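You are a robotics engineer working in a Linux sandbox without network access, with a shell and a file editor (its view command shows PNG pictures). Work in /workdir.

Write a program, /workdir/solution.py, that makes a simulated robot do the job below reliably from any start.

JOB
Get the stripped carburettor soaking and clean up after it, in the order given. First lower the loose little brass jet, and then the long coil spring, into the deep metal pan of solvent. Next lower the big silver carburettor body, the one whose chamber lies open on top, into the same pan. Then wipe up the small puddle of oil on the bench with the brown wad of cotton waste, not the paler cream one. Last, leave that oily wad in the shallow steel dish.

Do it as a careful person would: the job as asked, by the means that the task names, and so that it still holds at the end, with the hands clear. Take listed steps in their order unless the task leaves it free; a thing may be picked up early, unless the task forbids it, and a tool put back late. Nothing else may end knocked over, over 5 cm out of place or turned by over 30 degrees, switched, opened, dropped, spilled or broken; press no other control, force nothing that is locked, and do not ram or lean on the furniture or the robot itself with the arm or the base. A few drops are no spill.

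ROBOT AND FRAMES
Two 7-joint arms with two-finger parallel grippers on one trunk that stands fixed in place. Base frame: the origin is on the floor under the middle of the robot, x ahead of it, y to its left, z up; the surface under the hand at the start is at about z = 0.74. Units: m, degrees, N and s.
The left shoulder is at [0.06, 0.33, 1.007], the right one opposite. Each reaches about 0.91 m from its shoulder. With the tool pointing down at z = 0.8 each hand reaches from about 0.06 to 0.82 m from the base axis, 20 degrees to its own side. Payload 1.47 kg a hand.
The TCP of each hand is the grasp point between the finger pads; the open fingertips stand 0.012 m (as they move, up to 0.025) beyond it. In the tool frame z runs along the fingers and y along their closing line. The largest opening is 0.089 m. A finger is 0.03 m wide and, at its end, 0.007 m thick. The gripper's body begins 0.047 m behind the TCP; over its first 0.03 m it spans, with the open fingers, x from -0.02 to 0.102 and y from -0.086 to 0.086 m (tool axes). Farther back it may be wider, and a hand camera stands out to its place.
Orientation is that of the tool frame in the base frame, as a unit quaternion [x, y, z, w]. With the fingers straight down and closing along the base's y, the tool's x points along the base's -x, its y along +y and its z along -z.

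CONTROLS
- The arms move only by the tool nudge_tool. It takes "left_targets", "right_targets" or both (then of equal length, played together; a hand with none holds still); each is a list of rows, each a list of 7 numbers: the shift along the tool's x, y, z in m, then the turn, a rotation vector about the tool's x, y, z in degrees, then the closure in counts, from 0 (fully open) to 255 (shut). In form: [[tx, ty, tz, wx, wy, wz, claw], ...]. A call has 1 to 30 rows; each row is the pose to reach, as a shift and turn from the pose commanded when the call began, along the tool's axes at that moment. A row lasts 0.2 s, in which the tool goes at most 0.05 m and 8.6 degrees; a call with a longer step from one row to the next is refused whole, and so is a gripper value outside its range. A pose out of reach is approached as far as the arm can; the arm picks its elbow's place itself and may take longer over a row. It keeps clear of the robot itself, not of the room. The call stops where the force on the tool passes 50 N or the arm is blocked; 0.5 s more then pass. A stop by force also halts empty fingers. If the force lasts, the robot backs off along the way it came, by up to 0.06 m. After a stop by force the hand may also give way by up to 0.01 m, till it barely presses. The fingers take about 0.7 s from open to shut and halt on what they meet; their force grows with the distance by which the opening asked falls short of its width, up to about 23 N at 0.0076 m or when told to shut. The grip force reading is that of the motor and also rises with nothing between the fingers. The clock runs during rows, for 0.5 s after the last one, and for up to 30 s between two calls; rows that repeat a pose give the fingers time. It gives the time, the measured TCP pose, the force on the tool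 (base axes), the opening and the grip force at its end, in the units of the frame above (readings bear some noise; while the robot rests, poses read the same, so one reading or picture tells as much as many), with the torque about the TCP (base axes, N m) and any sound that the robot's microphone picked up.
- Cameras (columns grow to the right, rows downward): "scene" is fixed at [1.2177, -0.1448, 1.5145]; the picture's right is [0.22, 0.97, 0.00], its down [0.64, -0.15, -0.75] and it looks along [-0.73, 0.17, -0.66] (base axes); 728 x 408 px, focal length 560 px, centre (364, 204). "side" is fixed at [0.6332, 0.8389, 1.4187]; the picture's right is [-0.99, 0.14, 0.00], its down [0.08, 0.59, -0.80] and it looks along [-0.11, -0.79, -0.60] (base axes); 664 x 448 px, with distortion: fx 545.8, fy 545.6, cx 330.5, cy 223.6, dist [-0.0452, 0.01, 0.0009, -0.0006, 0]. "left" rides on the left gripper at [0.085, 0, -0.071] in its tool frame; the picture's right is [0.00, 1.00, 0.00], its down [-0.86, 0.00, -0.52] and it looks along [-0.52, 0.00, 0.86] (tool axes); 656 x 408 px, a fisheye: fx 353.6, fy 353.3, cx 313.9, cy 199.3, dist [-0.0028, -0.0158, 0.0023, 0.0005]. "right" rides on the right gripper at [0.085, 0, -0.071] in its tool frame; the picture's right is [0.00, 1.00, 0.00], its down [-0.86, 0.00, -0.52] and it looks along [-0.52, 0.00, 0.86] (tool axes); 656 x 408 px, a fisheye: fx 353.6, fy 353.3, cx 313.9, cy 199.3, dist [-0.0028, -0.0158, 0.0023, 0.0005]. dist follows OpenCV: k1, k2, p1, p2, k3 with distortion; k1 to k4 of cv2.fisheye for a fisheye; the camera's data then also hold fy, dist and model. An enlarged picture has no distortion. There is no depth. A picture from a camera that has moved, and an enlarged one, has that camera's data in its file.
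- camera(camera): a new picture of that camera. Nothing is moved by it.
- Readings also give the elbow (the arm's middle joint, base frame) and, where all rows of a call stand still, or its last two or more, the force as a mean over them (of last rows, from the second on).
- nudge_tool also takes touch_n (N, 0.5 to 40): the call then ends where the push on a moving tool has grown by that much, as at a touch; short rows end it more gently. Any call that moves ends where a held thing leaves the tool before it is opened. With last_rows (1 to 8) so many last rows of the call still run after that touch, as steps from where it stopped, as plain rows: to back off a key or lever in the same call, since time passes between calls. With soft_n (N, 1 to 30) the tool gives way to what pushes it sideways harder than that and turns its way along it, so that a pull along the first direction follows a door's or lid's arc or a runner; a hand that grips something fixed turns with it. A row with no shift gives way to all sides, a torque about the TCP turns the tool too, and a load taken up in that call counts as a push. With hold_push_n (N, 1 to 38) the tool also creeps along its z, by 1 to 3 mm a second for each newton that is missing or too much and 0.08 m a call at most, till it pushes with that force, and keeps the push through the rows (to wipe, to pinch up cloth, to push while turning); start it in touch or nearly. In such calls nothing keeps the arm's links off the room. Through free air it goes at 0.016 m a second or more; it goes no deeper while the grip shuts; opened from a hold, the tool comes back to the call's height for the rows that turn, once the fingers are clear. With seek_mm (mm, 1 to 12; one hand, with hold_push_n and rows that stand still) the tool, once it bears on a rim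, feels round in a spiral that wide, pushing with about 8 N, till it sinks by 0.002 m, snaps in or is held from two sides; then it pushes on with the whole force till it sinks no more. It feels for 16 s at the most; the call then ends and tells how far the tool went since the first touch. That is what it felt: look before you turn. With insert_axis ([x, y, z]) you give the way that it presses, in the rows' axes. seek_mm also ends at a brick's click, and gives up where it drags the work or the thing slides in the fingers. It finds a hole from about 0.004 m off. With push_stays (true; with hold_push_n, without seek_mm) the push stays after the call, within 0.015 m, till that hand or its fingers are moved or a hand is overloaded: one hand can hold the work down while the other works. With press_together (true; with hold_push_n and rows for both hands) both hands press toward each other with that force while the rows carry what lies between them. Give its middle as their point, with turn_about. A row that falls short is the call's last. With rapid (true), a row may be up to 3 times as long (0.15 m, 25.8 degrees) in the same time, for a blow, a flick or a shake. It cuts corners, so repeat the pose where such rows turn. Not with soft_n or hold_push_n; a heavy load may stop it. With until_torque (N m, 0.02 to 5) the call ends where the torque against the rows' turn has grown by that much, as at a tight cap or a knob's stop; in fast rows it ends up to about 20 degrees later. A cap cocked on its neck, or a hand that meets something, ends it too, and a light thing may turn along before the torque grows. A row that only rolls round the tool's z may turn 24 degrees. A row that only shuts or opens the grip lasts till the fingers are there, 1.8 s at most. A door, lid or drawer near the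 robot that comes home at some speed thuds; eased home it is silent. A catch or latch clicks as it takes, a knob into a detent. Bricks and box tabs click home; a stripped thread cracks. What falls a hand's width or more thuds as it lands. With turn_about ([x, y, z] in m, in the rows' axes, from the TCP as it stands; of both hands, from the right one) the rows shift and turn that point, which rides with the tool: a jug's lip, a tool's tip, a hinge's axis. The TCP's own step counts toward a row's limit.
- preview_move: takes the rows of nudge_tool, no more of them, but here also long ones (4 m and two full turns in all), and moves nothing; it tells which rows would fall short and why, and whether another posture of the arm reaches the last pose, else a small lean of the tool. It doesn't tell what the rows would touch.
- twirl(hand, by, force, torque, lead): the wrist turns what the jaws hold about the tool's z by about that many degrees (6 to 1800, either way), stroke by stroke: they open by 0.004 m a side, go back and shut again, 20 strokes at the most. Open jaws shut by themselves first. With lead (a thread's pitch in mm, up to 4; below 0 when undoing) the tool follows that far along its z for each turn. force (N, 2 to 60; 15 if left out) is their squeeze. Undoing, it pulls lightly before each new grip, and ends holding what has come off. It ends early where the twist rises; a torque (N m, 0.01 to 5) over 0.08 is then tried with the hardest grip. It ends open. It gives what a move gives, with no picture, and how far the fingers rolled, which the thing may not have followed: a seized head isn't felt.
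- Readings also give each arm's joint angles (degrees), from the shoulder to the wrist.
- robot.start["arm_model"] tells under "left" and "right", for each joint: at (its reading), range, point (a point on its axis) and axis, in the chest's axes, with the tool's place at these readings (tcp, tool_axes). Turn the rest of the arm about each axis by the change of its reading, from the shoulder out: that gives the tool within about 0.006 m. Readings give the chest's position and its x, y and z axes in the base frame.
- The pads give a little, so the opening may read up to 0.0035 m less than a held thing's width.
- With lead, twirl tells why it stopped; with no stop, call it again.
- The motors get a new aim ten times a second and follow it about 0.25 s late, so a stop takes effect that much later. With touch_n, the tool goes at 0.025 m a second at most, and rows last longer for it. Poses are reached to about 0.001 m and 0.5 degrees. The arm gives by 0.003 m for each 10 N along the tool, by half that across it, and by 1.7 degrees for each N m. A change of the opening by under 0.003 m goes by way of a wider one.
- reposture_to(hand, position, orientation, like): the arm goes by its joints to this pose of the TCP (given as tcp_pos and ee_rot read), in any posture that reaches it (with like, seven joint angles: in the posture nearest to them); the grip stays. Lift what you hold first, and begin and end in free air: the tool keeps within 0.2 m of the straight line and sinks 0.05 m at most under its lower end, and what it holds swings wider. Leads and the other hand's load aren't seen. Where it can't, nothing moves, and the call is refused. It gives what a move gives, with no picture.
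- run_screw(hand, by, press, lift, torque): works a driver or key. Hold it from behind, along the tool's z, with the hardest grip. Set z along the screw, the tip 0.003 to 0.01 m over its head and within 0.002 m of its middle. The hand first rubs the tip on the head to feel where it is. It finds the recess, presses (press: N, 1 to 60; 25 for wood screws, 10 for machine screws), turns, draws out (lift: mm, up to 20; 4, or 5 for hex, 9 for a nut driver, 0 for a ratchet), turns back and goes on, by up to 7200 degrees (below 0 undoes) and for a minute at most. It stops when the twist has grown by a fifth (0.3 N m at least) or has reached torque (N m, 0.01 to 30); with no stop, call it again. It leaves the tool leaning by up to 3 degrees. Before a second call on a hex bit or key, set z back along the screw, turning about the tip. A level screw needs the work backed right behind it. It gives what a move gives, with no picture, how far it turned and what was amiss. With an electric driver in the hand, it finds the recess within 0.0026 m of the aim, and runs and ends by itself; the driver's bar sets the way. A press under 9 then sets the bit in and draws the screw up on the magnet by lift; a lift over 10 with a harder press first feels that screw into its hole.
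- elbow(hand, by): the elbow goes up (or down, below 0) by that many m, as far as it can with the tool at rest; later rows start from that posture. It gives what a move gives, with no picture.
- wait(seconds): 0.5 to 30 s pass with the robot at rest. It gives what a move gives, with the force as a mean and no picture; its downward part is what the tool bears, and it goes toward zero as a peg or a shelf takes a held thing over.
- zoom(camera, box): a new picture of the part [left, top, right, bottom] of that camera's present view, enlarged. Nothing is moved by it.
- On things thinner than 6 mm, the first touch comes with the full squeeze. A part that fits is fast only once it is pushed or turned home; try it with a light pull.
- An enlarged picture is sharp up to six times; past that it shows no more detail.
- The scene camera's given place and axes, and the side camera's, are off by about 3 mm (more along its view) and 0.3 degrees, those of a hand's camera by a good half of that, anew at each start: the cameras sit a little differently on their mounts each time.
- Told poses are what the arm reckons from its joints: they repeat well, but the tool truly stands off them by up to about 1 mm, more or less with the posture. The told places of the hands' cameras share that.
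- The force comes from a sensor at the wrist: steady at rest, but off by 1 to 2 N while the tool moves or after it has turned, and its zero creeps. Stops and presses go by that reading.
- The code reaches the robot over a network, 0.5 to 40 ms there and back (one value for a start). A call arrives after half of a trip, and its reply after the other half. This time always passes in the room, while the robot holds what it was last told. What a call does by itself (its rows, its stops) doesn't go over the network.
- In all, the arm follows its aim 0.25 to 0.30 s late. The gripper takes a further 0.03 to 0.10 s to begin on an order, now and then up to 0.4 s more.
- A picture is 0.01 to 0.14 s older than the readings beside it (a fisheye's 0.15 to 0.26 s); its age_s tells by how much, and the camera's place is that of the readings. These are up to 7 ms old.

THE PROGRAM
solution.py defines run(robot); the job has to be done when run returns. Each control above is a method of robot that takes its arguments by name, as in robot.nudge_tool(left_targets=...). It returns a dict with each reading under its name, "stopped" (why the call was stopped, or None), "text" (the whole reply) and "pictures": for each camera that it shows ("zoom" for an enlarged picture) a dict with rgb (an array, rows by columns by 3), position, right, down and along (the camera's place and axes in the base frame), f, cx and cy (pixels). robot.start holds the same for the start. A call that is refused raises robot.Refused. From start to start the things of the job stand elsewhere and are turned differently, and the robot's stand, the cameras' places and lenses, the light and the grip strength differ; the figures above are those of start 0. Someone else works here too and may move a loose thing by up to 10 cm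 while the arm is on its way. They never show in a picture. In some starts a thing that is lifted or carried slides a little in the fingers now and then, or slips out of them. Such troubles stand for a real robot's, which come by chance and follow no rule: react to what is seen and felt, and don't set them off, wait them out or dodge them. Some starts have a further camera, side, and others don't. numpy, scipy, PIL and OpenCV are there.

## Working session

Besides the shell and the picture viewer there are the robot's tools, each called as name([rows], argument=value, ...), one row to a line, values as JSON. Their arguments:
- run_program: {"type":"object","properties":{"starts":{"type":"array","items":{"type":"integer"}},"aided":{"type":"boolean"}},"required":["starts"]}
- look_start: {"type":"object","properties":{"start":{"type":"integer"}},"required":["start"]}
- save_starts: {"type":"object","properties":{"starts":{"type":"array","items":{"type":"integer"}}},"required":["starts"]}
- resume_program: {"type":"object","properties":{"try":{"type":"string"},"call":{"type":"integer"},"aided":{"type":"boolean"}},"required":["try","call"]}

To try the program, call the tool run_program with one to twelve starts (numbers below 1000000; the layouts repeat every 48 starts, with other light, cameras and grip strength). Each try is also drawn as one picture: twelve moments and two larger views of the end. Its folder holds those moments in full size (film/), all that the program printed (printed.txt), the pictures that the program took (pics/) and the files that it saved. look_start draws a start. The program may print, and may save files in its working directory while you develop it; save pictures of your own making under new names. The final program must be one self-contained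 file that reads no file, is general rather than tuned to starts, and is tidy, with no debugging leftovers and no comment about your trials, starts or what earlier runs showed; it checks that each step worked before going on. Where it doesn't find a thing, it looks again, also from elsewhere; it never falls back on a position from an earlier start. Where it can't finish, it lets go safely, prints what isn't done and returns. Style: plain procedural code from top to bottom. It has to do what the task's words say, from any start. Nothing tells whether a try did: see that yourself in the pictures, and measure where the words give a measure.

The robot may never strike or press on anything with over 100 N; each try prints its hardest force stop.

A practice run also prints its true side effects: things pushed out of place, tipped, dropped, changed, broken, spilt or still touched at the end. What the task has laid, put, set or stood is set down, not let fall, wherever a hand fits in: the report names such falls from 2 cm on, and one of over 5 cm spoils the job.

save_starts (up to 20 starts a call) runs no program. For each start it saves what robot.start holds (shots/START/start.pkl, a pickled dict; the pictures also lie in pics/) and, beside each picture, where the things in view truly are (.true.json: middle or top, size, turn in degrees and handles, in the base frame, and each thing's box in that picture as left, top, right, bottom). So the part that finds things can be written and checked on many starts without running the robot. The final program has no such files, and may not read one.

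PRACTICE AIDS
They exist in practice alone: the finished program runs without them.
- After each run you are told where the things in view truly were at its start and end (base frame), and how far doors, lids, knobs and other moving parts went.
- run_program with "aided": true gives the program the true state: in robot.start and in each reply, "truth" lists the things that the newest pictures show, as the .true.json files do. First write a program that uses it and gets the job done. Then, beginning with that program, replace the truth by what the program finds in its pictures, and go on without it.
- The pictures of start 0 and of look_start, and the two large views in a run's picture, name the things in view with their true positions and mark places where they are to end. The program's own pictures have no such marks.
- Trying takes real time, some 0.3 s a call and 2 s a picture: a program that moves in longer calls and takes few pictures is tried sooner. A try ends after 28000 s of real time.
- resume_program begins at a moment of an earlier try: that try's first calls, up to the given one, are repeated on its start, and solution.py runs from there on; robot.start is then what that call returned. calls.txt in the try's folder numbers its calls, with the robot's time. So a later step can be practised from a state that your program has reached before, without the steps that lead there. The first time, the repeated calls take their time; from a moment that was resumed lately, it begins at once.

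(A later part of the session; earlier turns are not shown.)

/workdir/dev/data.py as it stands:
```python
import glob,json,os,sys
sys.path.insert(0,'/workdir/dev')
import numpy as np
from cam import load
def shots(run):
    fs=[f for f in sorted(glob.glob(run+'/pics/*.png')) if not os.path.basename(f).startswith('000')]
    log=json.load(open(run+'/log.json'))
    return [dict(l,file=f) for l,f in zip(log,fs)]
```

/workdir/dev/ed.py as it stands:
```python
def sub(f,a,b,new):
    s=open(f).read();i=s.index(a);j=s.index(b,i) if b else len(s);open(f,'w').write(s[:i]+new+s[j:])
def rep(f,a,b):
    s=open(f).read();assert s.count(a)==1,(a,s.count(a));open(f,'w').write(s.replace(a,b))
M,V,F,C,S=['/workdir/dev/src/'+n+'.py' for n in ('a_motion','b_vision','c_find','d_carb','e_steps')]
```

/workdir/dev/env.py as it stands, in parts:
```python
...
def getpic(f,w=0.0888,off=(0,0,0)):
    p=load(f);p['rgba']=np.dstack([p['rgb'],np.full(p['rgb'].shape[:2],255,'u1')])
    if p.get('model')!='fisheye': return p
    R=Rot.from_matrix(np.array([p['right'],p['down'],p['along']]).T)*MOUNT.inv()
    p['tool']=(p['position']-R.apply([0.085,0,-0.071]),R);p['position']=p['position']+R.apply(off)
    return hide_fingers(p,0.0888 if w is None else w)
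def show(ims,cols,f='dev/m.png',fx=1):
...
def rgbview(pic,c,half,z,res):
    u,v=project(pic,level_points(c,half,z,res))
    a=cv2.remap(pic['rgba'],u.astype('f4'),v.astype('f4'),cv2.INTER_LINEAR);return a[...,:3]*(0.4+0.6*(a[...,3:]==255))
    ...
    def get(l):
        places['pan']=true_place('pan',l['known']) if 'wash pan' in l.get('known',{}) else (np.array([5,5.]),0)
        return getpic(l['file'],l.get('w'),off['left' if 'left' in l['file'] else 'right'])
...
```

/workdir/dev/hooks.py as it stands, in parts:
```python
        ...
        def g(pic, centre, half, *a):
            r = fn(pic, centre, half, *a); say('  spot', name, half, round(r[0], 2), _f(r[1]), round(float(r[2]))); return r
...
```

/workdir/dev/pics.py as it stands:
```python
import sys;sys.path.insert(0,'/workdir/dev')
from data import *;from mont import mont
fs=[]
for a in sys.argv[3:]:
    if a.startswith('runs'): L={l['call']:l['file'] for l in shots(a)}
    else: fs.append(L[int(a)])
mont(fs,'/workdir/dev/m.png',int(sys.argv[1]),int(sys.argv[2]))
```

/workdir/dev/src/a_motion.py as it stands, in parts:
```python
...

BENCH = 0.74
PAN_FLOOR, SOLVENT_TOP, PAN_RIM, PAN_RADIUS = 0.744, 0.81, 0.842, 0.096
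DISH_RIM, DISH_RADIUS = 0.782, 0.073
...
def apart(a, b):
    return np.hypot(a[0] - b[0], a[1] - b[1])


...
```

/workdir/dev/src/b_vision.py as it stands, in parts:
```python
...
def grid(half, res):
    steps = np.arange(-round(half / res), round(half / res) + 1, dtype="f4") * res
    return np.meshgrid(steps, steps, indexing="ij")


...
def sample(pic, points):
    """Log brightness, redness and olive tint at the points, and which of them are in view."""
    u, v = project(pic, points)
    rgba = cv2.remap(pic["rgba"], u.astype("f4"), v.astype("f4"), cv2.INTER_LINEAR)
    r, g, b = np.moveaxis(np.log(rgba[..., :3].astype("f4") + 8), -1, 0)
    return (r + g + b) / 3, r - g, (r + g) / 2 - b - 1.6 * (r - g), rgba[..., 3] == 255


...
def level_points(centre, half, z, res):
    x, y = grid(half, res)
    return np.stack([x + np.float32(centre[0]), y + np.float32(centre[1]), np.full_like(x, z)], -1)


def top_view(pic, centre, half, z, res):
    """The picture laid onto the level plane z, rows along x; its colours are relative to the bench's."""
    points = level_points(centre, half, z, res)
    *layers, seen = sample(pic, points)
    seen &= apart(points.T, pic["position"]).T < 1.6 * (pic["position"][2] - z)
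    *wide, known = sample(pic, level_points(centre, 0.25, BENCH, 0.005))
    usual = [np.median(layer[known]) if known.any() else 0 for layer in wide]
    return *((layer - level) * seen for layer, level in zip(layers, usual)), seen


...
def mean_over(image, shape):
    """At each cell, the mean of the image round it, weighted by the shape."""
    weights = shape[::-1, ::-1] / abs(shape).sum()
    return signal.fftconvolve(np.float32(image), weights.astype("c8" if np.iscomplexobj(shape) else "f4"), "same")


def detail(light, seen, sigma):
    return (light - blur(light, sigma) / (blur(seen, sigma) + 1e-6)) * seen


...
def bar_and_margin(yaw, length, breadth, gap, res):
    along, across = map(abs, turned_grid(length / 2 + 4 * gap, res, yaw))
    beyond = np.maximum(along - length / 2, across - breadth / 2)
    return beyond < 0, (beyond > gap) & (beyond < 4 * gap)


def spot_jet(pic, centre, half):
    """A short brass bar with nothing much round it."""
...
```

run_program(starts=[48,49,50,51,55,56], aided=true)

```text
start 48: the program ran to its end; ended at 407 s after 230 calls; force stops 0; side effects: none; picture: runs/028_start48/film.png
truly, at the start (base frame, m): main jet middle [0.396, -0.06, 0.743], turned -90.0 degrees; wash pan middle [0.545, 0.303, 0.791], turned -48.0 degrees; slide spring middle [0.303, 0.259, 0.748], turned -94.0 degrees; stripped carburettor middle [0.77, 0.259, 0.785], turned -62.0 degrees; oily cotton waste middle [0.717, -0.134, 0.756]; steel parts dish middle [0.331, -0.306, 0.761], turned 141.0 degrees; big screwdriver middle [0.656, -0.361, 0.753], turned 33.0 degrees
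truly, at the end (base frame, m): main jet middle [0.598, 0.303, 0.747], turned -93.0 degrees; wash pan middle [0.545, 0.303, 0.791], turned -48.0 degrees; slide spring middle [0.547, 0.374, 0.809], turned 1.0 degrees; stripped carburettor middle [0.541, 0.304, 0.789], turned -61.0 degrees; oily cotton waste middle [0.325, -0.307, 0.77]; steel parts dish middle [0.331, -0.306, 0.761], turned 141.0 degrees; fallen leaf middle [0.305, 0.642, 0.742], turned -125.0 degrees; pebble middle [0.562, 0.547, 0.742], turned -40.0 degrees; fallen leaf middle [0.37, 0.73, 0.742], turned 153.0 degrees; sweet wrapper middle [0.583, 0.559, 0.74], its own corners [[0.561, 0.556, 0.74], [0.599, 0.545, 0.74], [0.605, 0.562, 0.74], [0.567, 0.574, 0.74]], 100% lying open; pilot jet middle [0.544, 0.297, 0.827], turned -61.0 degrees; big screwdriver middle [0.656, -0.361, 0.753], turned 33.0 degrees; choke knob middle [0.498, 0.287, 0.797], slid to 0.0 (shut 0.0, open 0.013); idle screw middle [0.538, 0.259, 0.823], turned to 180.0 degrees (shut 0.0, open 540.0); throttle lever middle [0.524, 0.266, 0.791], turned to -0.0 degrees (shut 0.0, open 75.0)
truly, parts that move: idle screw turns from 0 (shut) to 540 (open) degrees: 180 at the start, 180 to 180 on the way, 180 at the end; choke knob slides from 0 (shut) to 13 (open) mm: 0 at the start, 0 to 0 on the way, 0 at the end; throttle lever turns from 0 (shut) to 75 (open) degrees: -0 at the start, -0 to -0 on the way, -0 at the end
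drop spring [0.303, 0.257, 0.87] 114
drop spring [0.305, 0.259, 0.87] 147
drop wad [0.527, -0.138, 0.901] 325
drop wad [0.353, -0.446, 0.918] 363
All done.

start 49: the program ran to its end; ended at 379 s after 203 calls; force stops 0; side effects: none; picture: runs/028_start49/film.png
truly, at the start (base frame, m): main jet middle [0.396, -0.01, 0.743], turned -90.0 degrees; wash pan middle [0.609, 0.39, 0.791], turned -37.0 degrees; slide spring middle [0.371, 0.254, 0.748], turned 46.0 degrees; stripped carburettor middle [0.532, 0.123, 0.785], turned 53.0 degrees; oily cotton waste middle [0.717, -0.084, 0.756]; steel parts dish middle [0.366, -0.214, 0.761], turned 142.0 degrees; idle screw middle [0.574, 0.139, 0.819], turned to 180.0 degrees (shut 0.0, open 540.0); choke knob middle [0.565, 0.091, 0.793], slid to 0.0 (shut 0.0, open 0.013); throttle lever middle [0.574, 0.123, 0.787], turned to -0.0 degrees (shut 0.0, open 75.0)
truly, at the end (base frame, m): main jet middle [0.662, 0.399, 0.747], turned -85.0 degrees; wash pan middle [0.609, 0.39, 0.791], turned -37.0 degrees; slide spring middle [0.606, 0.439, 0.772], turned 3.0 degrees; stripped carburettor middle [0.602, 0.385, 0.789], turned 53.0 degrees; oily cotton waste middle [0.368, -0.219, 0.77]; steel parts dish middle [0.366, -0.214, 0.761], turned 142.0 degrees; pebble middle [0.562, 0.597, 0.742], turned -40.0 degrees; fallen leaf middle [0.305, 0.692, 0.742], turned -125.0 degrees; pilot jet middle [0.607, 0.391, 0.827], turned 53.0 degrees; sweet wrapper middle [0.583, 0.609, 0.74], its own corners [[0.561, 0.606, 0.74], [0.599, 0.595, 0.74], [0.605, 0.612, 0.74], [0.567, 0.624, 0.74]], 100% lying open; idle screw middle [0.644, 0.401, 0.823], turned to 180.0 degrees (shut 0.0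, open 540.0); fallen leaf middle [0.37, 0.78, 0.742], turned 153.0 degrees; throttle lever middle [0.644, 0.385, 0.791], turned to -0.0 degrees (shut 0.0, open 75.0); big screwdriver middle [0.657, -0.311, 0.753], turned 33.0 degrees; choke knob middle [0.635, 0.353, 0.797], slid to -0.0 (shut 0.0, open 0.013)
truly, parts that move: idle screw turns from 0 (shut) to 540 (open) degrees: 180 at the start, 180 to 180 on the way, 180 at the end; choke knob slides from 0 (shut) to 13 (open) mm: 0 at the start, 0 to 0 on the way, -0 at the end; throttle lever turns from 0 (shut) to 75 (open) degrees: -0 at the start, -0 to -0 on the way, -0 at the end
drop spring [0.372, 0.253, 0.87] 116
drop wad [0.571, -0.089, 0.899] 245
drop wad [0.64, -0.098, 0.9] 279
All done.

start 50: the program ran to its end; ended at 219 s after 118 calls; force stops 0; side effects: main jet is still touched; main jet was dropped, not set down; main jet was let fall 8 cm into its place; picture: runs/028_start50/film.png
truly, at the start (base frame, m): main jet middle [0.346, 0.04, 0.743], turned -90.0 degrees; wash pan middle [0.503, 0.485, 0.791], turned -163.0 degrees; slide spring middle [0.236, 0.216, 0.748], turned 60.0 degrees; stripped carburettor middle [0.69, 0.181, 0.785], turned 93.0 degrees; oily cotton waste middle [0.667, -0.034, 0.756]; steel parts dish middle [0.298, -0.125, 0.761], turned -52.0 degrees; idle screw middle [0.712, 0.22, 0.819], turned to 180.0 degrees (shut 0.0, open 540.0); big screwdriver middle [0.607, -0.261, 0.753], turned 33.0 degrees
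truly, at the end (base frame, m): main jet middle [0.149, -0.077, 0.743], turned 72.0 degrees; wash pan middle [0.503, 0.485, 0.791], turned -163.0 degrees; slide spring middle [0.236, 0.216, 0.748], turned 60.0 degrees; stripped carburettor middle [0.69, 0.181, 0.785], turned 93.0 degrees; oily cotton waste middle [0.667, -0.034, 0.756]; steel parts dish middle [0.298, -0.125, 0.761], turned -52.0 degrees; fallen leaf middle [0.255, 0.742, 0.742], turned -125.0 degrees; big screwdriver middle [0.607, -0.261, 0.753], turned 33.0 degrees; fallen leaf middle [0.32, 0.83, 0.742], turned 153.0 degrees
truly, parts that move: idle screw turns from 0 (shut) to 540 (open) degrees: 180 at the start, 180 to 180 on the way, 180 at the end; choke knob slides from 0 (shut) to 13 (open) mm: 0 at the start, 0 to 0 on the way, 0 at the end; throttle lever turns from 0 (shut) to 75 (open) degrees: -0 at the start, -0 to -0 on the way, -0 at the end; starter pinion turns from 0 (shut) to 360 (open) degrees: 0 at the start, 0 to 0 on the way, 0 at the end
drop jet [0.27, -0.003, 0.87] 97
Not done: soaking the jet; soaking the spring; soaking the carburettor; wiping up the oil; leaving the wad in the dish

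start 51: the program ran to its end; ended at 433 s after 226 calls; force stops 0; side effects: none; picture: runs/028_start51/film.png
truly, at the start (base frame, m): main jet middle [0.446, -0.06, 0.743], turned -90.0 degrees; wash pan middle [0.746, 0.246, 0.791], turned 170.0 degrees; slide spring middle [0.411, 0.134, 0.748], turned 104.0 degrees; stripped carburettor middle [0.618, 0.047, 0.785], turned 115.0 degrees; oily cotton waste middle [0.767, -0.134, 0.756]; steel parts dish middle [0.468, -0.332, 0.761], turned -46.0 degrees; idle screw middle [0.624, 0.092, 0.819], turned to 180.0 degrees (shut 0.0, open 540.0); throttle lever middle [0.637, 0.084, 0.787], turned to -0.0 degrees (shut 0.0, open 75.0); choke knob middle [0.662, 0.062, 0.793], slid to 0.0 (shut 0.0, open 0.013)
truly, at the end (base frame, m): main jet middle [0.795, 0.244, 0.747], turned -92.0 degrees; wash pan middle [0.746, 0.246, 0.791], turned 170.0 degrees; slide spring middle [0.744, 0.322, 0.809], turned -178.0 degrees; stripped carburettor middle [0.736, 0.243, 0.789], turned 115.0 degrees; oily cotton waste middle [0.465, -0.334, 0.77]; steel parts dish middle [0.468, -0.332, 0.761], turned -46.0 degrees; fallen leaf middle [0.42, 0.73, 0.742], turned 153.0 degrees; pebble middle [0.612, 0.547, 0.742], turned -40.0 degrees; sweet wrapper middle [0.633, 0.559, 0.74], its own corners [[0.611, 0.556, 0.74], [0.649, 0.545, 0.74], [0.655, 0.562, 0.74], [0.617, 0.574, 0.74]], 100% lying open; big screwdriver middle [0.706, -0.361, 0.753], turned 33.0 degrees
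truly, parts that move: idle screw turns from 0 (shut) to 540 (open) degrees: 180 at the start, 180 to 180 on the way, 180 at the end; throttle lever turns from 0 (shut) to 75 (open) degrees: -0 at the start, -0 to -0 on the way, -0 at the end; choke knob slides from 0 (shut) to 13 (open) mm: 0 at the start, 0 to 0 on the way, 0 at the end
drop jet [0.445, -0.06, 0.87] 72
drop spring [0.411, 0.134, 0.87] 154
drop wad [0.758, -0.133, 0.9] 287
drop wad [0.61, -0.15, 0.899] 310
All done.

start 55: the program ran to its end; ended at 188 s after 110 calls; force stops 0; side effects: main jet was dropped, not set down; main jet was let fall 16 cm into its place; picture: runs/028_start55/film.png
truly, at the start (base frame, m): main jet middle [0.396, -0.01, 0.743], turned -90.0 degrees; wash pan middle [0.677, 0.377, 0.791], turned 61.0 degrees; slide spring middle [0.35, 0.204, 0.748], turned 90.0 degrees; stripped carburettor middle [0.892, 0.249, 0.785], turned 113.0 degrees; oily cotton waste middle [0.717, -0.084, 0.756]; steel parts dish middle [0.356, -0.169, 0.761], turned 92.0 degrees
truly, at the end (base frame, m): main jet middle [0.541, 0.388, 0.743], turned -155.0 degrees; wash pan middle [0.677, 0.377, 0.791], turned 61.0 degrees; slide spring middle [0.35, 0.204, 0.748], turned 90.0 degrees; stripped carburettor middle [0.892, 0.249, 0.785], turned 113.0 degrees; oily cotton waste middle [0.717, -0.084, 0.756]; steel parts dish middle [0.356, -0.169, 0.761], turned 92.0 degrees; pebble middle [0.562, 0.597, 0.742], turned -40.0 degrees; fallen leaf middle [0.305, 0.692, 0.742], turned -125.0 degrees; sweet wrapper middle [0.583, 0.609, 0.74], its own corners [[0.561, 0.606, 0.74], [0.599, 0.595, 0.74], [0.605, 0.612, 0.74], [0.567, 0.624, 0.74]], 100%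 lying open; fallen leaf middle [0.37, 0.78, 0.742], turned 153.0 degrees; big screwdriver middle [0.657, -0.311, 0.753], turned 33.0 degrees
truly, parts that move: idle screw turns from 0 (shut) to 540 (open) degrees: 180 at the start, 180 to 180 on the way, 180 at the end; throttle lever turns from 0 (shut) to 75 (open) degrees: -0 at the start, -0 to -0 on the way, -0 at the end; choke knob slides from 0 (shut) to 13 (open) mm: 0 at the start, 0 to 0 on the way, 0 at the end
drop jet [0.397, -0.01, 0.846] 71
drop jet [0.618, 0.344, 0.95] 109
Not done: soaking the jet; soaking the spring; soaking the carburettor; wiping up the oil; leaving the wad in the dish

start 56: the program ran to its end; ended at 205 s after 115 calls; force stops 0; side effects: main jet was let fall 3 cm into its place; picture: runs/028_start56/film.png
truly, at the start (base frame, m): main jet middle [0.396, -0.01, 0.743], turned -90.0 degrees; wash pan middle [0.551, 0.275, 0.791], turned 179.0 degrees; slide spring middle [0.268, 0.064, 0.748], turned -79.0 degrees; stripped carburettor middle [0.716, 0.165, 0.785], turned 83.0 degrees; oily cotton waste middle [0.717, -0.084, 0.756]; steel parts dish middle [0.358, -0.152, 0.761], turned 64.0 degrees
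truly, at the end (base frame, m): main jet middle [0.27, -0.029, 0.743], turned -72.0 degrees; wash pan middle [0.551, 0.275, 0.791], turned 179.0 degrees; slide spring middle [0.268, 0.064, 0.748], turned -79.0 degrees; stripped carburettor middle [0.716, 0.165, 0.785], turned 83.0 degrees; oily cotton waste middle [0.717, -0.084, 0.756]; steel parts dish middle [0.358, -0.152, 0.761], turned 64.0 degrees; fallen leaf middle [0.305, 0.692, 0.742], turned -125.0 degrees; sweet wrapper middle [0.583, 0.609, 0.74], its own corners [[0.561, 0.606, 0.74], [0.599, 0.595, 0.74], [0.605, 0.612, 0.74], [0.567, 0.624, 0.74]], 100% lying open; fallen leaf middle [0.37, 0.78, 0.742], turned 153.0 degrees; big screwdriver middle [0.657, -0.311, 0.753], turned 33.0 degrees
truly, parts that move: idle screw turns from 0 (shut) to 540 (open) degrees: 180 at the start, 180 to 180 on the way, 180 at the end; throttle lever turns from 0 (shut) to 75 (open) degrees: -0 at the start, -0 to -0 on the way, -0 at the end; choke knob slides from 0 (shut) to 13 (open) mm: 0 at the start, 0 to 0 on the way, 0 at the end
drop jet [0.396, -0.01, 0.87] 71
drop jet [0.306, 0.008, 0.846] 104
Not done: soaking the jet; soaking the spring; soaking the carburettor; wiping up the oil; leaving the wad in the dish
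```

```bash
cd /workdir && for s in 50 55 56; do echo == $s; grep -E "spot jet|set_grip|pick_part>move" runs/028_start$s/trace.txt | tail -42 | cut -c1-110 | awk '{printf "%s | ", $0} NR%2==0{print ""}' | sed 's/  */ /g'; done
```

```text
== 50
 58.8 31 dev_run>soak_part>pick_part>move l [0.346, 0.04, 0.765] w 0.0288 g 0.0 F [0.0, 0.3, 0.7] STOP stoppe | 64.5 32 dev_run>soak_part>pick_part>move l [0.345, 0.04, 0.766] w 0.0288 g 0.1 F [-0.4, 0.1, -0.1] | 
 65.4 33 dev_run>soak_part>pick_part>set_grip l [0.345, 0.04, 0.766] w 0.0 g 20.4 F [-0.2, 0.2, -0.1] | 66.8 34 dev_run>soak_part>pick_part>set_grip l [0.345, 0.04, 0.766] w 0.0288 g 0.0 F [0.2, 0.1, -0.2] | 
 68.2 35 dev_run>soak_part>pick_part>move l [0.345, 0.04, 0.81] w 0.0288 g 0.1 F [-0.1, 0.1, -0.3] | 75.2 spot jet 0.12 1.67 [0.271, -0.003] 25 | 
 76.7 spot jet 0.12 1.69 [0.271, -0.003] 25 | 85.0 spot jet 0.03 1.32 [0.27, -0.005] 25 | 
 85.0 45 dev_run>soak_part>pick_part>move l [0.271, -0.004, 0.765] w 0.0288 g 0.1 F [-0.4, 0.4, 0.8] STOP sto | 90.7 46 dev_run>soak_part>pick_part>move l [0.271, -0.004, 0.766] w 0.0288 g 0.1 F [-0.2, 0.2, -0.2] | 
 91.7 47 dev_run>soak_part>pick_part>set_grip l [0.271, -0.004, 0.766] w 0.0072 g 25.3 F [-0.1, 0.2, 0.0] | 93.0 48 dev_run>soak_part>pick_part>move l [0.271, -0.002, 0.81] w 0.0072 g 25.4 F [-0.2, -0.2, -0.1] | 
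 110.6 spot jet 0.12 1.46 [0.151, -0.077] 158 | 112.5 spot jet 0.12 0.72 [0.15, -0.077] 162 | 
 112.5 spot jet 0.3 1.4 [0.349, 0.04] 0 | 112.5 spot jet 0.3 0.51 [0.851, -0.386] 95 | 
 112.5 spot jet 0.3 0.76 [0.872, -0.006] 102 | 112.5 spot jet 0.3 0.48 [0.819, 0.42] 78 | 
 112.5 spot jet 0.3 1.77 [0.346, 0.039] 0 | 115.6 spot jet 0.12 0.1 [0.385, 0.025] 40 | 
 119.1 spot jet 0.12 0.31 [0.989, -0.019] 122 | 126.9 spot jet 0.12 0.32 [0.851, -0.388] 90 | 
 143.6 spot jet 0.3 0.25 [0.685, -0.331] 120 | 143.6 spot jet 0.3 0.56 [0.85, -0.388] 90 | 
 143.6 spot jet 0.3 0.8 [0.963, 0.005] 90 | 143.6 spot jet 0.3 0.5 [0.818, 0.419] 68 | 
 143.6 spot jet 0.3 1.15 [0.15, -0.077] 158 | 146.8 spot jet 0.12 0.64 [0.151, -0.077] 160 | 
 156.2 spot jet 0.12 0.52 [1.082, -0.055] 45 | 159.9 spot jet 0.12 0.32 [0.851, -0.388] 90 | 
 166.2 spot jet 0.12 0.6 [0.831, 0.425] 138 | 167.6 spot jet 0.12 0.59 [0.831, 0.426] 138 | 
 196.3 spot jet 0.3 0.95 [0.148, -0.075] 165 | 196.3 spot jet 0.3 0.25 [0.751, -0.582] 90 | 
 196.3 spot jet 0.3 0.65 [0.849, -0.385] 78 | 196.3 spot jet 0.3 0.3 [0.676, -0.092] 58 | 
 196.3 spot jet 0.3 0.5 [0.833, 0.423] 138 | 196.3 spot jet 0.3 0.54 [0.828, 0.426] 140 | 
 196.3 spot jet 0.3 0.23 [0.356, 0.599] 58 | 201.4 spot jet 0.12 0.72 [0.149, -0.076] 162 | 
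 209.6 spot jet 0.12 0.32 [0.851, -0.388] 90 | 216.2 spot jet 0.12 0.6 [0.832, 0.426] 135 | 
== 55
 43.7 spot jet 0.3 1.49 [0.394, -0.013] 0 | 43.7 spot jet 0.3 0.42 [0.894, -0.436] 90 | 
 43.7 spot jet 0.3 0.45 [0.928, -0.058] 90 | 43.7 spot jet 0.3 1.5 [0.396, -0.01] -2 | 
 43.7 spot jet 0.3 1.73 [0.397, -0.012] 0 | 51.8 spot jet 0.12 1.87 [0.397, -0.011] 0 | 
 59.0 spot jet 0.03 1.91 [0.396, -0.01] 0 | 59.0 31 dev_run>soak_part>pick_part>move l [0.397, -0.01, 0.765] w 0.0288 g 0.3 F [0.1, 0.2, 0.7] STOP stopp | 
 64.7 32 dev_run>soak_part>pick_part>move l [0.397, -0.01, 0.766] w 0.0288 g 0.3 F [-0.1, -0.2, 0.0] | 65.7 33 dev_run>soak_part>pick_part>set_grip l [0.397, -0.01, 0.766] w 0.0073 g 26.4 F [-0.2, -0.2, -0.1] | 
 67.1 34 dev_run>soak_part>pick_part>move l [0.396, -0.011, 0.81] w 0.0073 g 27.3 F [0.0, -0.3, -0.4] | 83.9 spot jet 0.12 1.59 [0.366, -0.011] 112 | 
 85.2 spot jet 0.12 1.57 [0.366, -0.011] 112 | 92.1 spot jet 0.03 1.61 [0.365, -0.01] 112 | 
 92.1 53 dev_run>soak_part>pick_part>move l [0.365, -0.011, 0.765] w 0.0284 g 0.1 F [-0.1, 0.3, 0.1] STOP sto | 97.8 54 dev_run>soak_part>pick_part>move l [0.366, -0.011, 0.766] w 0.0284 g 0.0 F [0.1, 0.1, -0.1] | 
 98.8 55 dev_run>soak_part>pick_part>set_grip l [0.366, -0.011, 0.766] w 0.0079 g 27.0 F [0.1, 0.2, 0.0] | 100.0 56 dev_run>soak_part>pick_part>move l [0.366, -0.011, 0.81] w 0.0079 g 26.8 F [-0.1, 0.1, -0.2] | 
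 115.5 spot jet 0.12 0.11 [0.333, 0.091] 92 | 115.5 spot jet 0.3 1.49 [0.394, -0.013] 0 | 
 115.5 spot jet 0.3 0.42 [0.894, -0.436] 90 | 115.5 spot jet 0.3 0.45 [0.928, -0.058] 90 | 
 115.5 spot jet 0.3 1.5 [0.396, -0.01] -2 | 115.5 spot jet 0.3 1.73 [0.397, -0.012] 0 | 
 117.6 spot jet 0.12 0.12 [0.332, 0.091] 108 | 137.6 spot jet 0.3 0.19 [0.681, -0.37] 80 | 
 137.6 spot jet 0.3 0.46 [0.895, -0.435] 90 | 137.6 spot jet 0.3 0.4 [0.88, 0.376] 140 | 
 137.6 spot jet 0.3 1.59 [0.542, 0.388] 22 | 137.6 spot jet 0.3 1.48 [0.543, 0.387] 25 | 
 141.3 spot jet 0.12 1.85 [0.542, 0.388] 25 | 148.1 spot jet 0.03 0.01 [0.512, 0.372] 30 | 
 152.9 spot jet 0.12 1.83 [0.542, 0.388] 25 | 159.7 spot jet 0.03 0.01 [0.539, 0.394] 92 | 
 164.4 spot jet 0.12 1.81 [0.541, 0.387] 25 | 171.4 spot jet 0.03 0.01 [0.532, 0.417] 100 | 
 176.2 spot jet 0.12 1.79 [0.542, 0.388] 25 | 183.0 spot jet 0.03 0.01 [0.512, 0.372] 55 | 
== 56
 42.7 spot jet 0.3 0.41 [0.877, 0.377] 138 | 42.7 spot jet 0.3 1.51 [0.392, -0.005] 0 | 
 42.7 spot jet 0.3 1.51 [0.393, -0.007] 0 | 51.1 spot jet 0.12 1.71 [0.396, -0.01] 0 | 
 58.4 spot jet 0.03 1.82 [0.395, -0.01] 0 | 58.4 31 dev_run>soak_part>pick_part>move l [0.396, -0.01, 0.765] w 0.0288 g 0.1 F [0.6, -0.1, 0.2] STOP stop | 
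 63.9 32 dev_run>soak_part>pick_part>move l [0.396, -0.01, 0.766] w 0.0285 g 0.0 F [0.5, -0.3, -0.1] | 64.9 33 dev_run>soak_part>pick_part>set_grip l [0.396, -0.01, 0.766] w 0.007 g 27.7 F [0.4, -0.4, -0.1] | 
 66.3 34 dev_run>soak_part>pick_part>move l [0.396, -0.01, 0.81] w 0.007 g 28.2 F [0.2, -0.3, 0.0] | 82.2 spot jet 0.12 1.52 [0.306, 0.008] 15 | 
 83.9 spot jet 0.12 1.58 [0.305, 0.007] 15 | 92.1 spot jet 0.03 1.46 [0.304, 0.007] 18 | 
 92.1 53 dev_run>soak_part>pick_part>move l [0.306, 0.007, 0.765] w 0.0288 g 0.0 F [-0.2, -0.2, 0.1] STOP sto | 97.8 54 dev_run>soak_part>pick_part>move l [0.305, 0.007, 0.766] w 0.0288 g 0.1 F [-0.1, 0.1, -0.3] | 
 98.8 55 dev_run>soak_part>pick_part>set_grip l [0.305, 0.007, 0.766] w 0.008 g 28.6 F [-0.5, -0.1, -0.3] | 100.0 56 dev_run>soak_part>pick_part>move l [0.306, 0.008, 0.81] w 0.008 g 28.3 F [-0.5, -0.1, -0.1] | 
 116.3 spot jet 0.12 0.87 [0.269, -0.029] 22 | 117.9 spot jet 0.12 0.94 [0.269, -0.029] 22 | 
 117.9 spot jet 0.3 1.49 [0.394, -0.007] 0 | 117.9 spot jet 0.3 0.55 [0.896, -0.433] 95 | 
 117.9 spot jet 0.3 0.41 [0.877, 0.377] 138 | 117.9 spot jet 0.3 1.51 [0.392, -0.005] 0 | 
 117.9 spot jet 0.3 1.51 [0.393, -0.007] 0 | 120.8 spot jet 0.12 0.54 [0.281, -0.025] 138 | 
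 127.8 spot jet 0.12 0.37 [0.899, -0.439] 90 | 145.1 spot jet 0.3 1.34 [0.271, -0.026] 25 | 
 145.1 spot jet 0.3 0.63 [0.898, -0.439] 90 | 145.1 spot jet 0.3 0.45 [0.878, 0.376] 140 | 
 145.1 spot jet 0.3 0.32 [0.703, 0.132] 168 | 145.1 spot jet 0.3 1.33 [0.269, -0.028] 22 | 
 147.7 spot jet 0.12 0.88 [0.27, -0.029] 22 | 155.1 spot jet 0.12 0.37 [0.899, -0.439] 90 | 
 182.6 spot jet 0.3 0.66 [0.278, -0.026] 12 | 182.6 spot jet 0.3 0.23 [0.771, -0.42] 75 | 
 182.6 spot jet 0.3 0.51 [1.07, -0.073] 105 | 182.6 spot jet 0.3 0.29 [0.747, -0.098] 55 | 
 182.6 spot jet 0.3 0.52 [0.88, 0.376] 140 | 182.6 spot jet 0.3 0.47 [0.877, 0.379] 140 | 
 182.6 spot jet 0.3 0.47 [0.52, 0.52] 88 | 187.3 spot jet 0.12 0.89 [0.27, -0.03] 22 | 
 192.1 spot jet 0.12 0.51 [0.881, 0.377] 135 | 200.1 spot jet 0.12 0.57 [1.136, -0.106] 45 | 
```

```bash
cd /workdir && python3 - <<'E'
import re
for s,ts in ((50,(110.6,112.5)),(55,(141.3,148.1)),(56,(116.3,117.9))):
    print(s,[l.split()[1] for l in open(f'runs/028_start{s}/trace.txt') if ' camera ' in l and float(l.split()[0]) in ts])
E
```

```text
50 ['61', '63']
55 ['83', '86']
56 ['69', '71']
```

```bash
cd /workdir && python3 dev/pics.py 2 656 runs/028_start50 61 63 runs/028_start55 83 86 runs/028_start56 69 71 && echo ok
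```

```text
ok
```

View /workdir/dev/m.png

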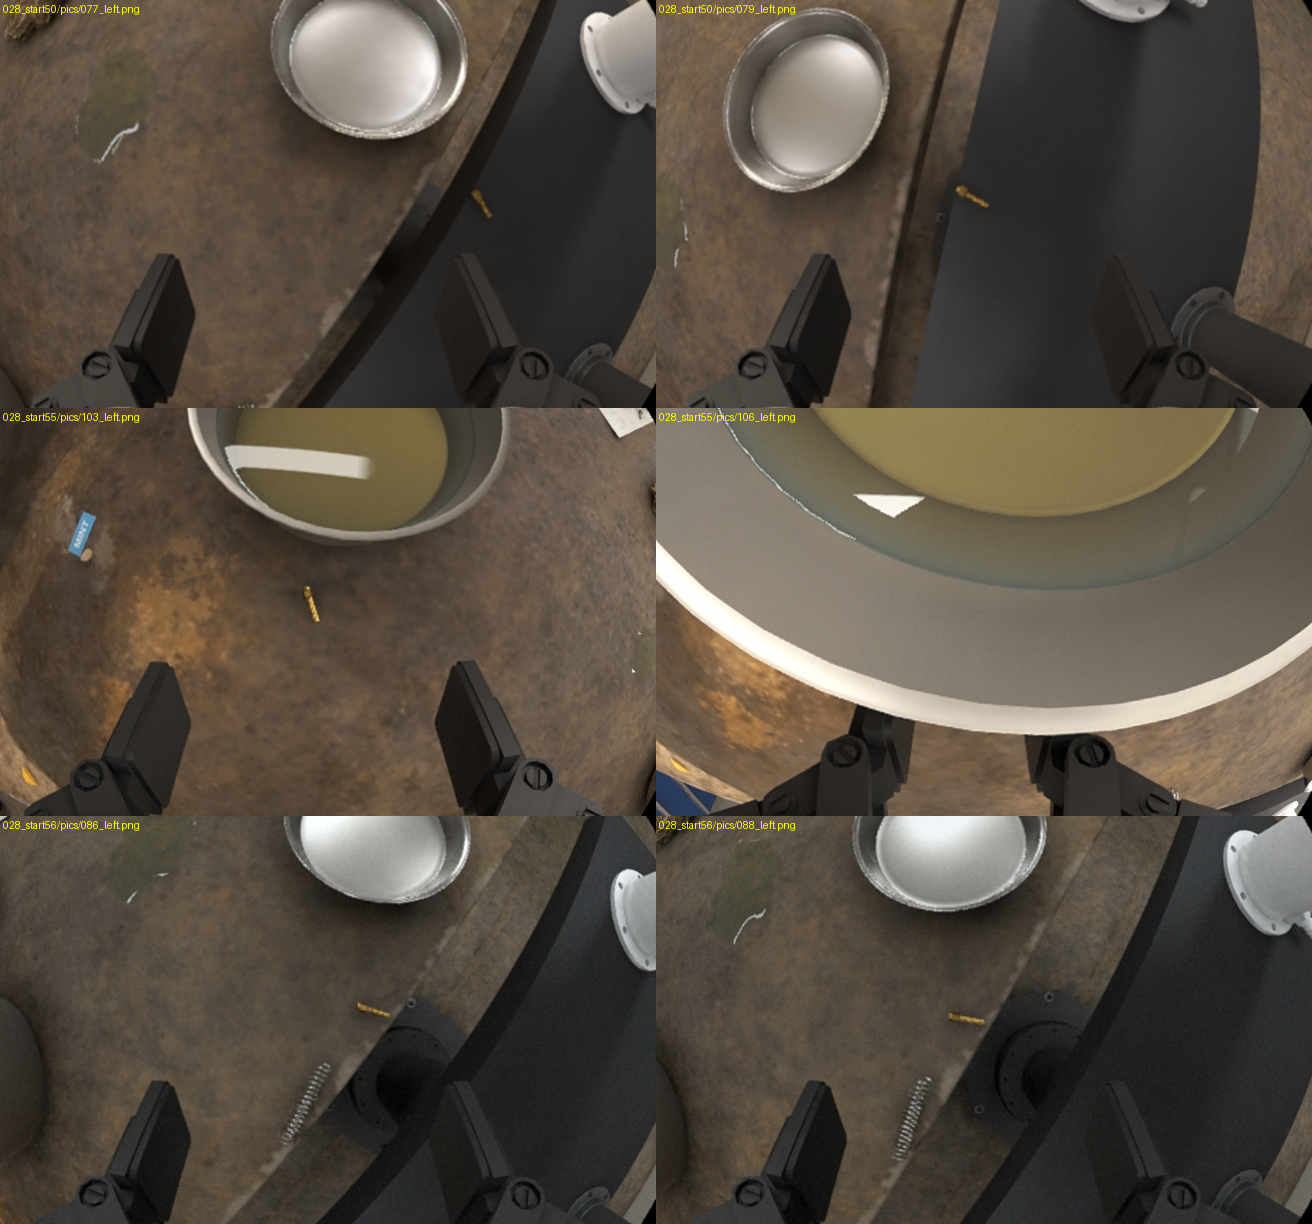

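```bash
cd /workdir && cat dev/ev2.py; cat > /tmp/e.py <<'E'
exec(open('/workdir/dev/ed.py').read())
rep(V,"""    *wide, known = sample(pic, level_points(centre, 0.25, BENCH, 0.005))
""","""    *wide, known = sample(pic, level_points((max(centre[0], BENCH_FRONT + 0.25), centre[1]), 0.25, BENCH, 0.005))
""")
rep(M,"BENCH = 0.74\n","BENCH, BENCH_FRONT = 0.74, 0.26\n")
E
cat > dev/ev4.py <<'E'
exec(open('dev/env.py').read())
# jet scores in all close looks of the drop tests
for run in [r for a in sys.argv[1:] for r in sorted(glob.glob(a))]:
    out=[]
    for l in shots(run):
        K=l['known']
        if 'main jet' not in K or not ('pick_part' in l['tag'] or l['tag']=='survey') or l['call']<40: continue
        h='left' if 'left' in l['file'] else 'right'
        p=getpic(l['file'],l['w'],np.array(l['off'][h])/1000);c=np.array(K['main jet']['centre'][:2])
        if apart(p['position'],c)>0.3 or apart(c,K['wash pan']['centre'])<0.1: continue
        s,xy,yaw=spot_jet(p,c,0.05)
        out.append(f"{l['call']}:{s:.2f}({apart(xy,c)*1000:.0f})")
    print(run,*out)
E
python3 dev/ev4.py "runs/028_start5[056]"; python3 /tmp/e.py; python3 dev/ev4.py "runs/028_start5[056]"
```

```text
exec(open('dev/env.py').read())
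cv2.setNumThreads(1)
runs=sorted(r for a in sys.argv[2:] for r in glob.glob(a))
for what in sys.argv[1].split(','):
  print('==',what)
  for run in runs:
    L=shots(run);out=[];t0=time.time();f=globals()['spot_'+what]
    for l in L:
        K=l['known'];c,yaw=true_place(what,K);own=l['tag'].split()[0]==what or (what=='flange' and l['tag']=='carburettor')
        if not own and (l['tag']!='survey' or what=='flange'): continue
        p=getpic(l['file'],l['w'])
        if l['tag']=='survey':
            s,xy,y=f(p,p['position'],0.3)
            out.append(f'{s:.1f}'+('*' if apart(xy,c)<0.03 else f'[{xy[0]:.2f},{xy[1]:.2f}]' if s>0.7 else ''));continue
        s,xy,y=f(p,c+[0.004,-0.003],0.02 if 'hover' in l['tag'] or what=='flange' else 0.12)
        e=np.round((xy-c)*1000,1)
        out.append(f"| {s:.2f} ({e[0]:.1f},{e[1]:.1f}) {wrap(y-yaw,360 if what=='flange' else 180):.0f}" if np.abs(e).max()<25 else f"| [{s:.2f} X {xy[0]:.2f},{xy[1]:.2f}]")
    print(run[14:],' '.join(out),f'{time.time()-t0:.0f}s')
runs/028_start50 41:1.69(1) 44:1.33(1) 61:0.59(1) 63:0.73(1) 65:1.12(1) 72:0.00(51) 81:1.01(1) 83:0.63(1) 96:0.98(1) 111:0.73(1)
runs/028_start55 47:1.59(1) 49:1.56(1) 52:1.63(0) 77:0.01(52) 79:1.52(1) 83:1.84(2) 86:0.25(52) 90:1.82(2) 93:0.29(51) 97:1.78(1) 100:0.28(52) 104:1.78(2) 107:0.28(51)
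runs/028_start56 47:1.52(1) 49:1.57(0) 52:1.50(1) 69:0.85(1) 71:0.96(1) 73:0.58(14) 78:1.43(2) 87:1.29(1) 89:0.90(0) 94:0.67(9) 101:0.08(62) 109:0.88(1)
runs/028_start50 41:1.69(1) 44:1.68(1) 61:1.47(1) 63:1.34(1) 65:1.36(1) 72:0.00(45) 81:1.14(1) 83:1.27(2) 96:0.95(1) 111:1.35(1)
runs/028_start55 47:1.60(1) 49:1.56(1) 52:1.65(0) 77:0.01(52) 79:1.52(1) 83:1.84(2) 86:0.25(52) 90:1.82(2) 93:0.29(51) 97:1.78(1) 100:0.28(52) 104:1.78(2) 107:0.28(51)
runs/028_start56 47:1.53(1) 49:1.57(0) 52:1.63(1) 69:0.85(1) 71:0.96(1) 73:0.59(14) 78:1.40(2) 87:1.30(1) 89:0.91(0) 94:0.65(9) 101:0.07(62) 109:0.88(1)
```

```bash
cd /workdir && cat > dev/t.py <<'E'
exec(open('dev/env.py').read())
ims=[]
for run,calls in (('runs/028_start56',(47,69,71,73,78,109)),('runs/028_start50',(63,96))):
  for l in shots(run):
    if l['call'] not in calls: continue
    K=l['known'];h='left' if 'left' in l['file'] else 'right'
    p=getpic(l['file'],l['w'],np.array(l['off'][h])/1000);c=np.array(K['main jet']['centre'][:2]);res=0.001
    light, red, olive, seen = top_view(p, c, 0.05, BENCH + 0.0035, res)
    around = abs(np.hypot(*grid(0.03, res)) - 0.024) < 0.006
    busy = mean_over(np.maximum(abs(detail(light, seen, 0.003 / res)) - 0.06, 0), around)
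    tint = np.clip(olive, 0, 0.4);brass = tint * np.exp(-((red - 0.08) / 0.13) ** 4 - (np.maximum(olive - 0.45, 0) / 0.1) ** 2)
    body,margin=bar_and_margin(K['main jet']['yaw']+90, 0.028, 0.006, 0.002, res);g=lambda a,m:round(float(mean_over(a,m)[50,50]),3)
    print(l['call'],'busy',round(busy[50,50],4),'light',g(light,around),'brass',g(brass,body),'tint',g(tint,body),'olive',g(olive,body),'red',g(red,body),'margin',g(tint,margin))
    ims+=[rgbview(p,c,0.05,BENCH,res)*1.5,olive*500,128+red*400,brass*600]
show(ims,8,fx=1.5)
E
python3 dev/t.py
```

```text
47 busy 1e-04 light -0.082 brass 0.059 tint 0.06 olive 0.039 red 0.038 margin 0.045
69 busy 0.0253 light -0.227 brass 0.245 tint 0.247 olive 0.247 red 0.077 margin 0.009
71 busy 0.0217 light -0.211 brass 0.246 tint 0.247 olive 0.247 red 0.081 margin 0.008
73 busy 1e-04 light -0.069 brass 0.073 tint 0.074 olive 0.074 red 0.025 margin 0.004
78 busy 0.0007 light -0.103 brass 0.178 tint 0.18 olive 0.18 red 0.05 margin 0.018
109 busy 0.025 light -0.225 brass 0.237 tint 0.238 olive 0.238 red 0.073 margin 0.006
63 busy 0.0035 light -0.654 brass 0.216 tint 0.218 olive 0.218 red 0.066 margin 0.002
96 busy 0.0066 light -0.701 brass 0.156 tint 0.163 olive 0.162 red 0.045 margin 0.002
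```

```bash
cd /workdir && cat > dev/ev5.py <<'E'
exec(open('dev/env.py').read())
cv2.setNumThreads(1)
def variants(pic,centre,half):
    res = 0.001 if half < 0.15 else 0.002
    light, red, olive, seen = top_view(pic, centre, half + 0.035, BENCH + 0.0035, res)
    around = abs(np.hypot(*grid(0.03, res)) - 0.024) < 0.006
    d=abs(detail(light, seen, 0.003 / res));lit=np.maximum(mean_over(light, around) - 0.4, 0) / 0.2
    P=[np.exp(-mean_over(np.maximum(d - 0.06, 0), around)/0.04-lit),np.exp(-mean_over(np.clip(d - 0.06, 0,0.1), around)/0.04-lit),np.exp(-(mean_over(np.clip(d - 0.06, 0,0.1), around)/0.03)**2-lit),np.exp(-(mean_over(np.maximum(d - 0.06, 0), around)/0.04)**2-lit)]
    tint = np.clip(olive, 0, 0.4)
    brass = tint * np.exp(-((red - 0.08) / 0.13) ** 4 - (np.maximum(olive - 0.45, 0) / 0.1) ** 2)
    S=np.max([mean_over(brass, b) - mean_over(tint, m) for b,m in (bar_and_margin(yaw, 0.028, 0.006, 0.002, res) for yaw in range(0,180,15))],0)/0.15
    return [S*p for p in P],res
T=[];Fa=[]
for run in [r for a in sys.argv[1:] for r in sorted(glob.glob(a))]:
    for l in shots(run):
        K=l['known']
        if 'main jet' not in K or not (('pick_part' in l['tag'] and 'look' in l['tag']) or l['tag']=='survey' or 'pick_wad' in l['tag'] and 'look' in l['tag'] or 'study' in l['tag'] and 'look' in l['tag']): continue
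        h='left' if 'left' in l['file'] else 'right'
        p=getpic(l['file'],l['w'],np.array(l['off'].get(h,[0,0,0]))/1000);c=np.array(K['main jet']['centre'][:2])
        half=0.3 if l['tag']=='survey' else 0.14
        Ss,res=variants(p,p['position'],half);pts=level_points(p['position'],half+0.035,0,res);d=apart(pts.T,c).T;inside=np.abs(pts[...,:2]-p['position'][:2]).max(-1)<half
        pan=apart(pts.T,K['wash pan']['centre']).T<0.0 if 'wash pan' in K else d<0
        if (d[inside].min()<0.002) and apart(c,p['position'])<0.1 and apart(c,K['wash pan']['centre'])>0.1 and half<0.2: T.append([S[d<0.006].max() for S in Ss]+[run[5:],l['call']])
        m=inside&(d>0.03);i=np.argmax(Ss[2][m]);Fa.append([S[m].max() for S in Ss]+[run[5:],l['call'],half,pts[m][i][:2].round(2)])
for t in sorted(T,key=lambda t:t[0])[:8]: print('T',np.round(t[:4],2),*t[4:])
for half in (0.14,0.3):
  for t in sorted([f for f in Fa if f[6]==half],key=lambda t:-t[2])[:10]: print('F',np.round(t[:4],2),*t[4:])
print(len(T),len(Fa))
E
time python3 dev/ev5.py "runs/028_*" "runs/025_*"
```

```text
T [0.49 0.49 0.5  0.5 ] 025_start11 36
T [0.81 0.81 0.82 0.82] 025_start11 38
T [0.82 1.01 1.13 1.04] 028_start56 109
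T [0.82 1.07 1.21 1.04] 028_start56 69
T [0.86 1.01 1.16 1.1 ] 028_start56 89
T [0.91 1.04 1.19 1.16] 028_start56 71
T [1.25 1.31 1.43 1.42] 028_start50 83
T [1.33 1.35 1.45 1.45] 028_start50 63
F [0.45 0.81 0.78 0.46] 028_start49 98 0.14 [0.48 0.14]
F [0.44 0.76 0.75 0.38] 028_start51 120 0.14 [0.58 0.01]
F [0.6  0.6  0.61 0.61] 028_start50 91 0.14 [0.83 0.42]
F [0.6  0.6  0.61 0.61] 028_start50 117 0.14 [0.83 0.43]
F [0.59 0.59 0.6  0.6 ] 028_start50 93 0.14 [0.83 0.43]
F [0.44 0.73 0.58 0.46] 028_start48 118 0.14 [0.81 0.3 ]
F [0.54 0.54 0.54 0.54] 028_start48 185 0.14 [ 0.66 -0.16]
F [0.52 0.52 0.52 0.52] 028_start48 187 0.14 [ 0.66 -0.16]
F [0.51 0.51 0.52 0.52] 028_start56 111 0.14 [0.88 0.38]
F [0.51 0.51 0.51 0.51] 028_start48 183 0.14 [ 0.66 -0.16]
F [1.14 1.14 1.23 1.23] 025_start9 10 0.3 [ 0.87 -0.1 ]
F [0.74 0.84 0.95 0.96] 025_start4 8 0.3 [0.55 0.08]
F [0.94 0.94 0.94 0.94] 025_start12 13 0.3 [0.59 0.37]
F [0.74 0.76 0.87 0.92] 028_start50 11 0.3 [ 0.87 -0.01]
F [0.79 0.8  0.87 0.87] 028_start50 77 0.3 [0.96 0.01]
F [0.75 0.75 0.85 0.87] 025_start9 13 0.3 [ 0.96 -0.09]
F [0.67 0.72 0.82 0.81] 028_start51 8 0.3 [ 0.95 -0.48]
F [0.63 0.68 0.78 0.77] 028_start56 80 0.3 [ 0.9  -0.44]
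F [0.63 0.65 0.74 0.75] 028_start50 100 0.3 [ 0.85 -0.39]
F [0.61 0.65 0.71 0.71] 025_start8 69 0.3 [0.71 0.09]
42 237
real	1m17.574s
user	1m13.859s
sys	0m1.492s
```

```bash
cd /workdir && grep -E "spot jet 0.(12|03)|camera.*pick_part" runs/025_start11/trace.txt | cut -c1-120 | head -20; python3 dev/pics.py 2 656 runs/025_start11 36 38
```

```text
  55.0 29 camera left soak_part>pick_part>hover>locate>confirm>look
  55.0   spot jet 0.12 1.71 [0.398, -0.061] 0
  63.1 32 camera left soak_part>pick_part>hover
  63.1   spot jet 0.03 0.3 [0.368, -0.075] 0
  68.8 36 camera left soak_part>pick_part>hover>locate>confirm>look
  68.8   spot jet 0.12 0.48 [0.363, -0.077] 0
  75.7 38 camera left soak_part>pick_part>hover>locate>confirm>look
  75.7   spot jet 0.12 0.87 [0.357, -0.078] 0
  77.7 40 camera left soak_part>pick_part>hover>locate>confirm>look
  77.7   spot jet 0.12 1.62 [0.346, -0.079] 0
  85.8 43 camera left soak_part>pick_part>hover
  85.8   spot jet 0.03 1.71 [0.347, -0.077] 0
 146.9 63 camera left soak_part>pick_part>hover>locate>confirm>look
 154.7 66 camera left soak_part>pick_part>hover
```

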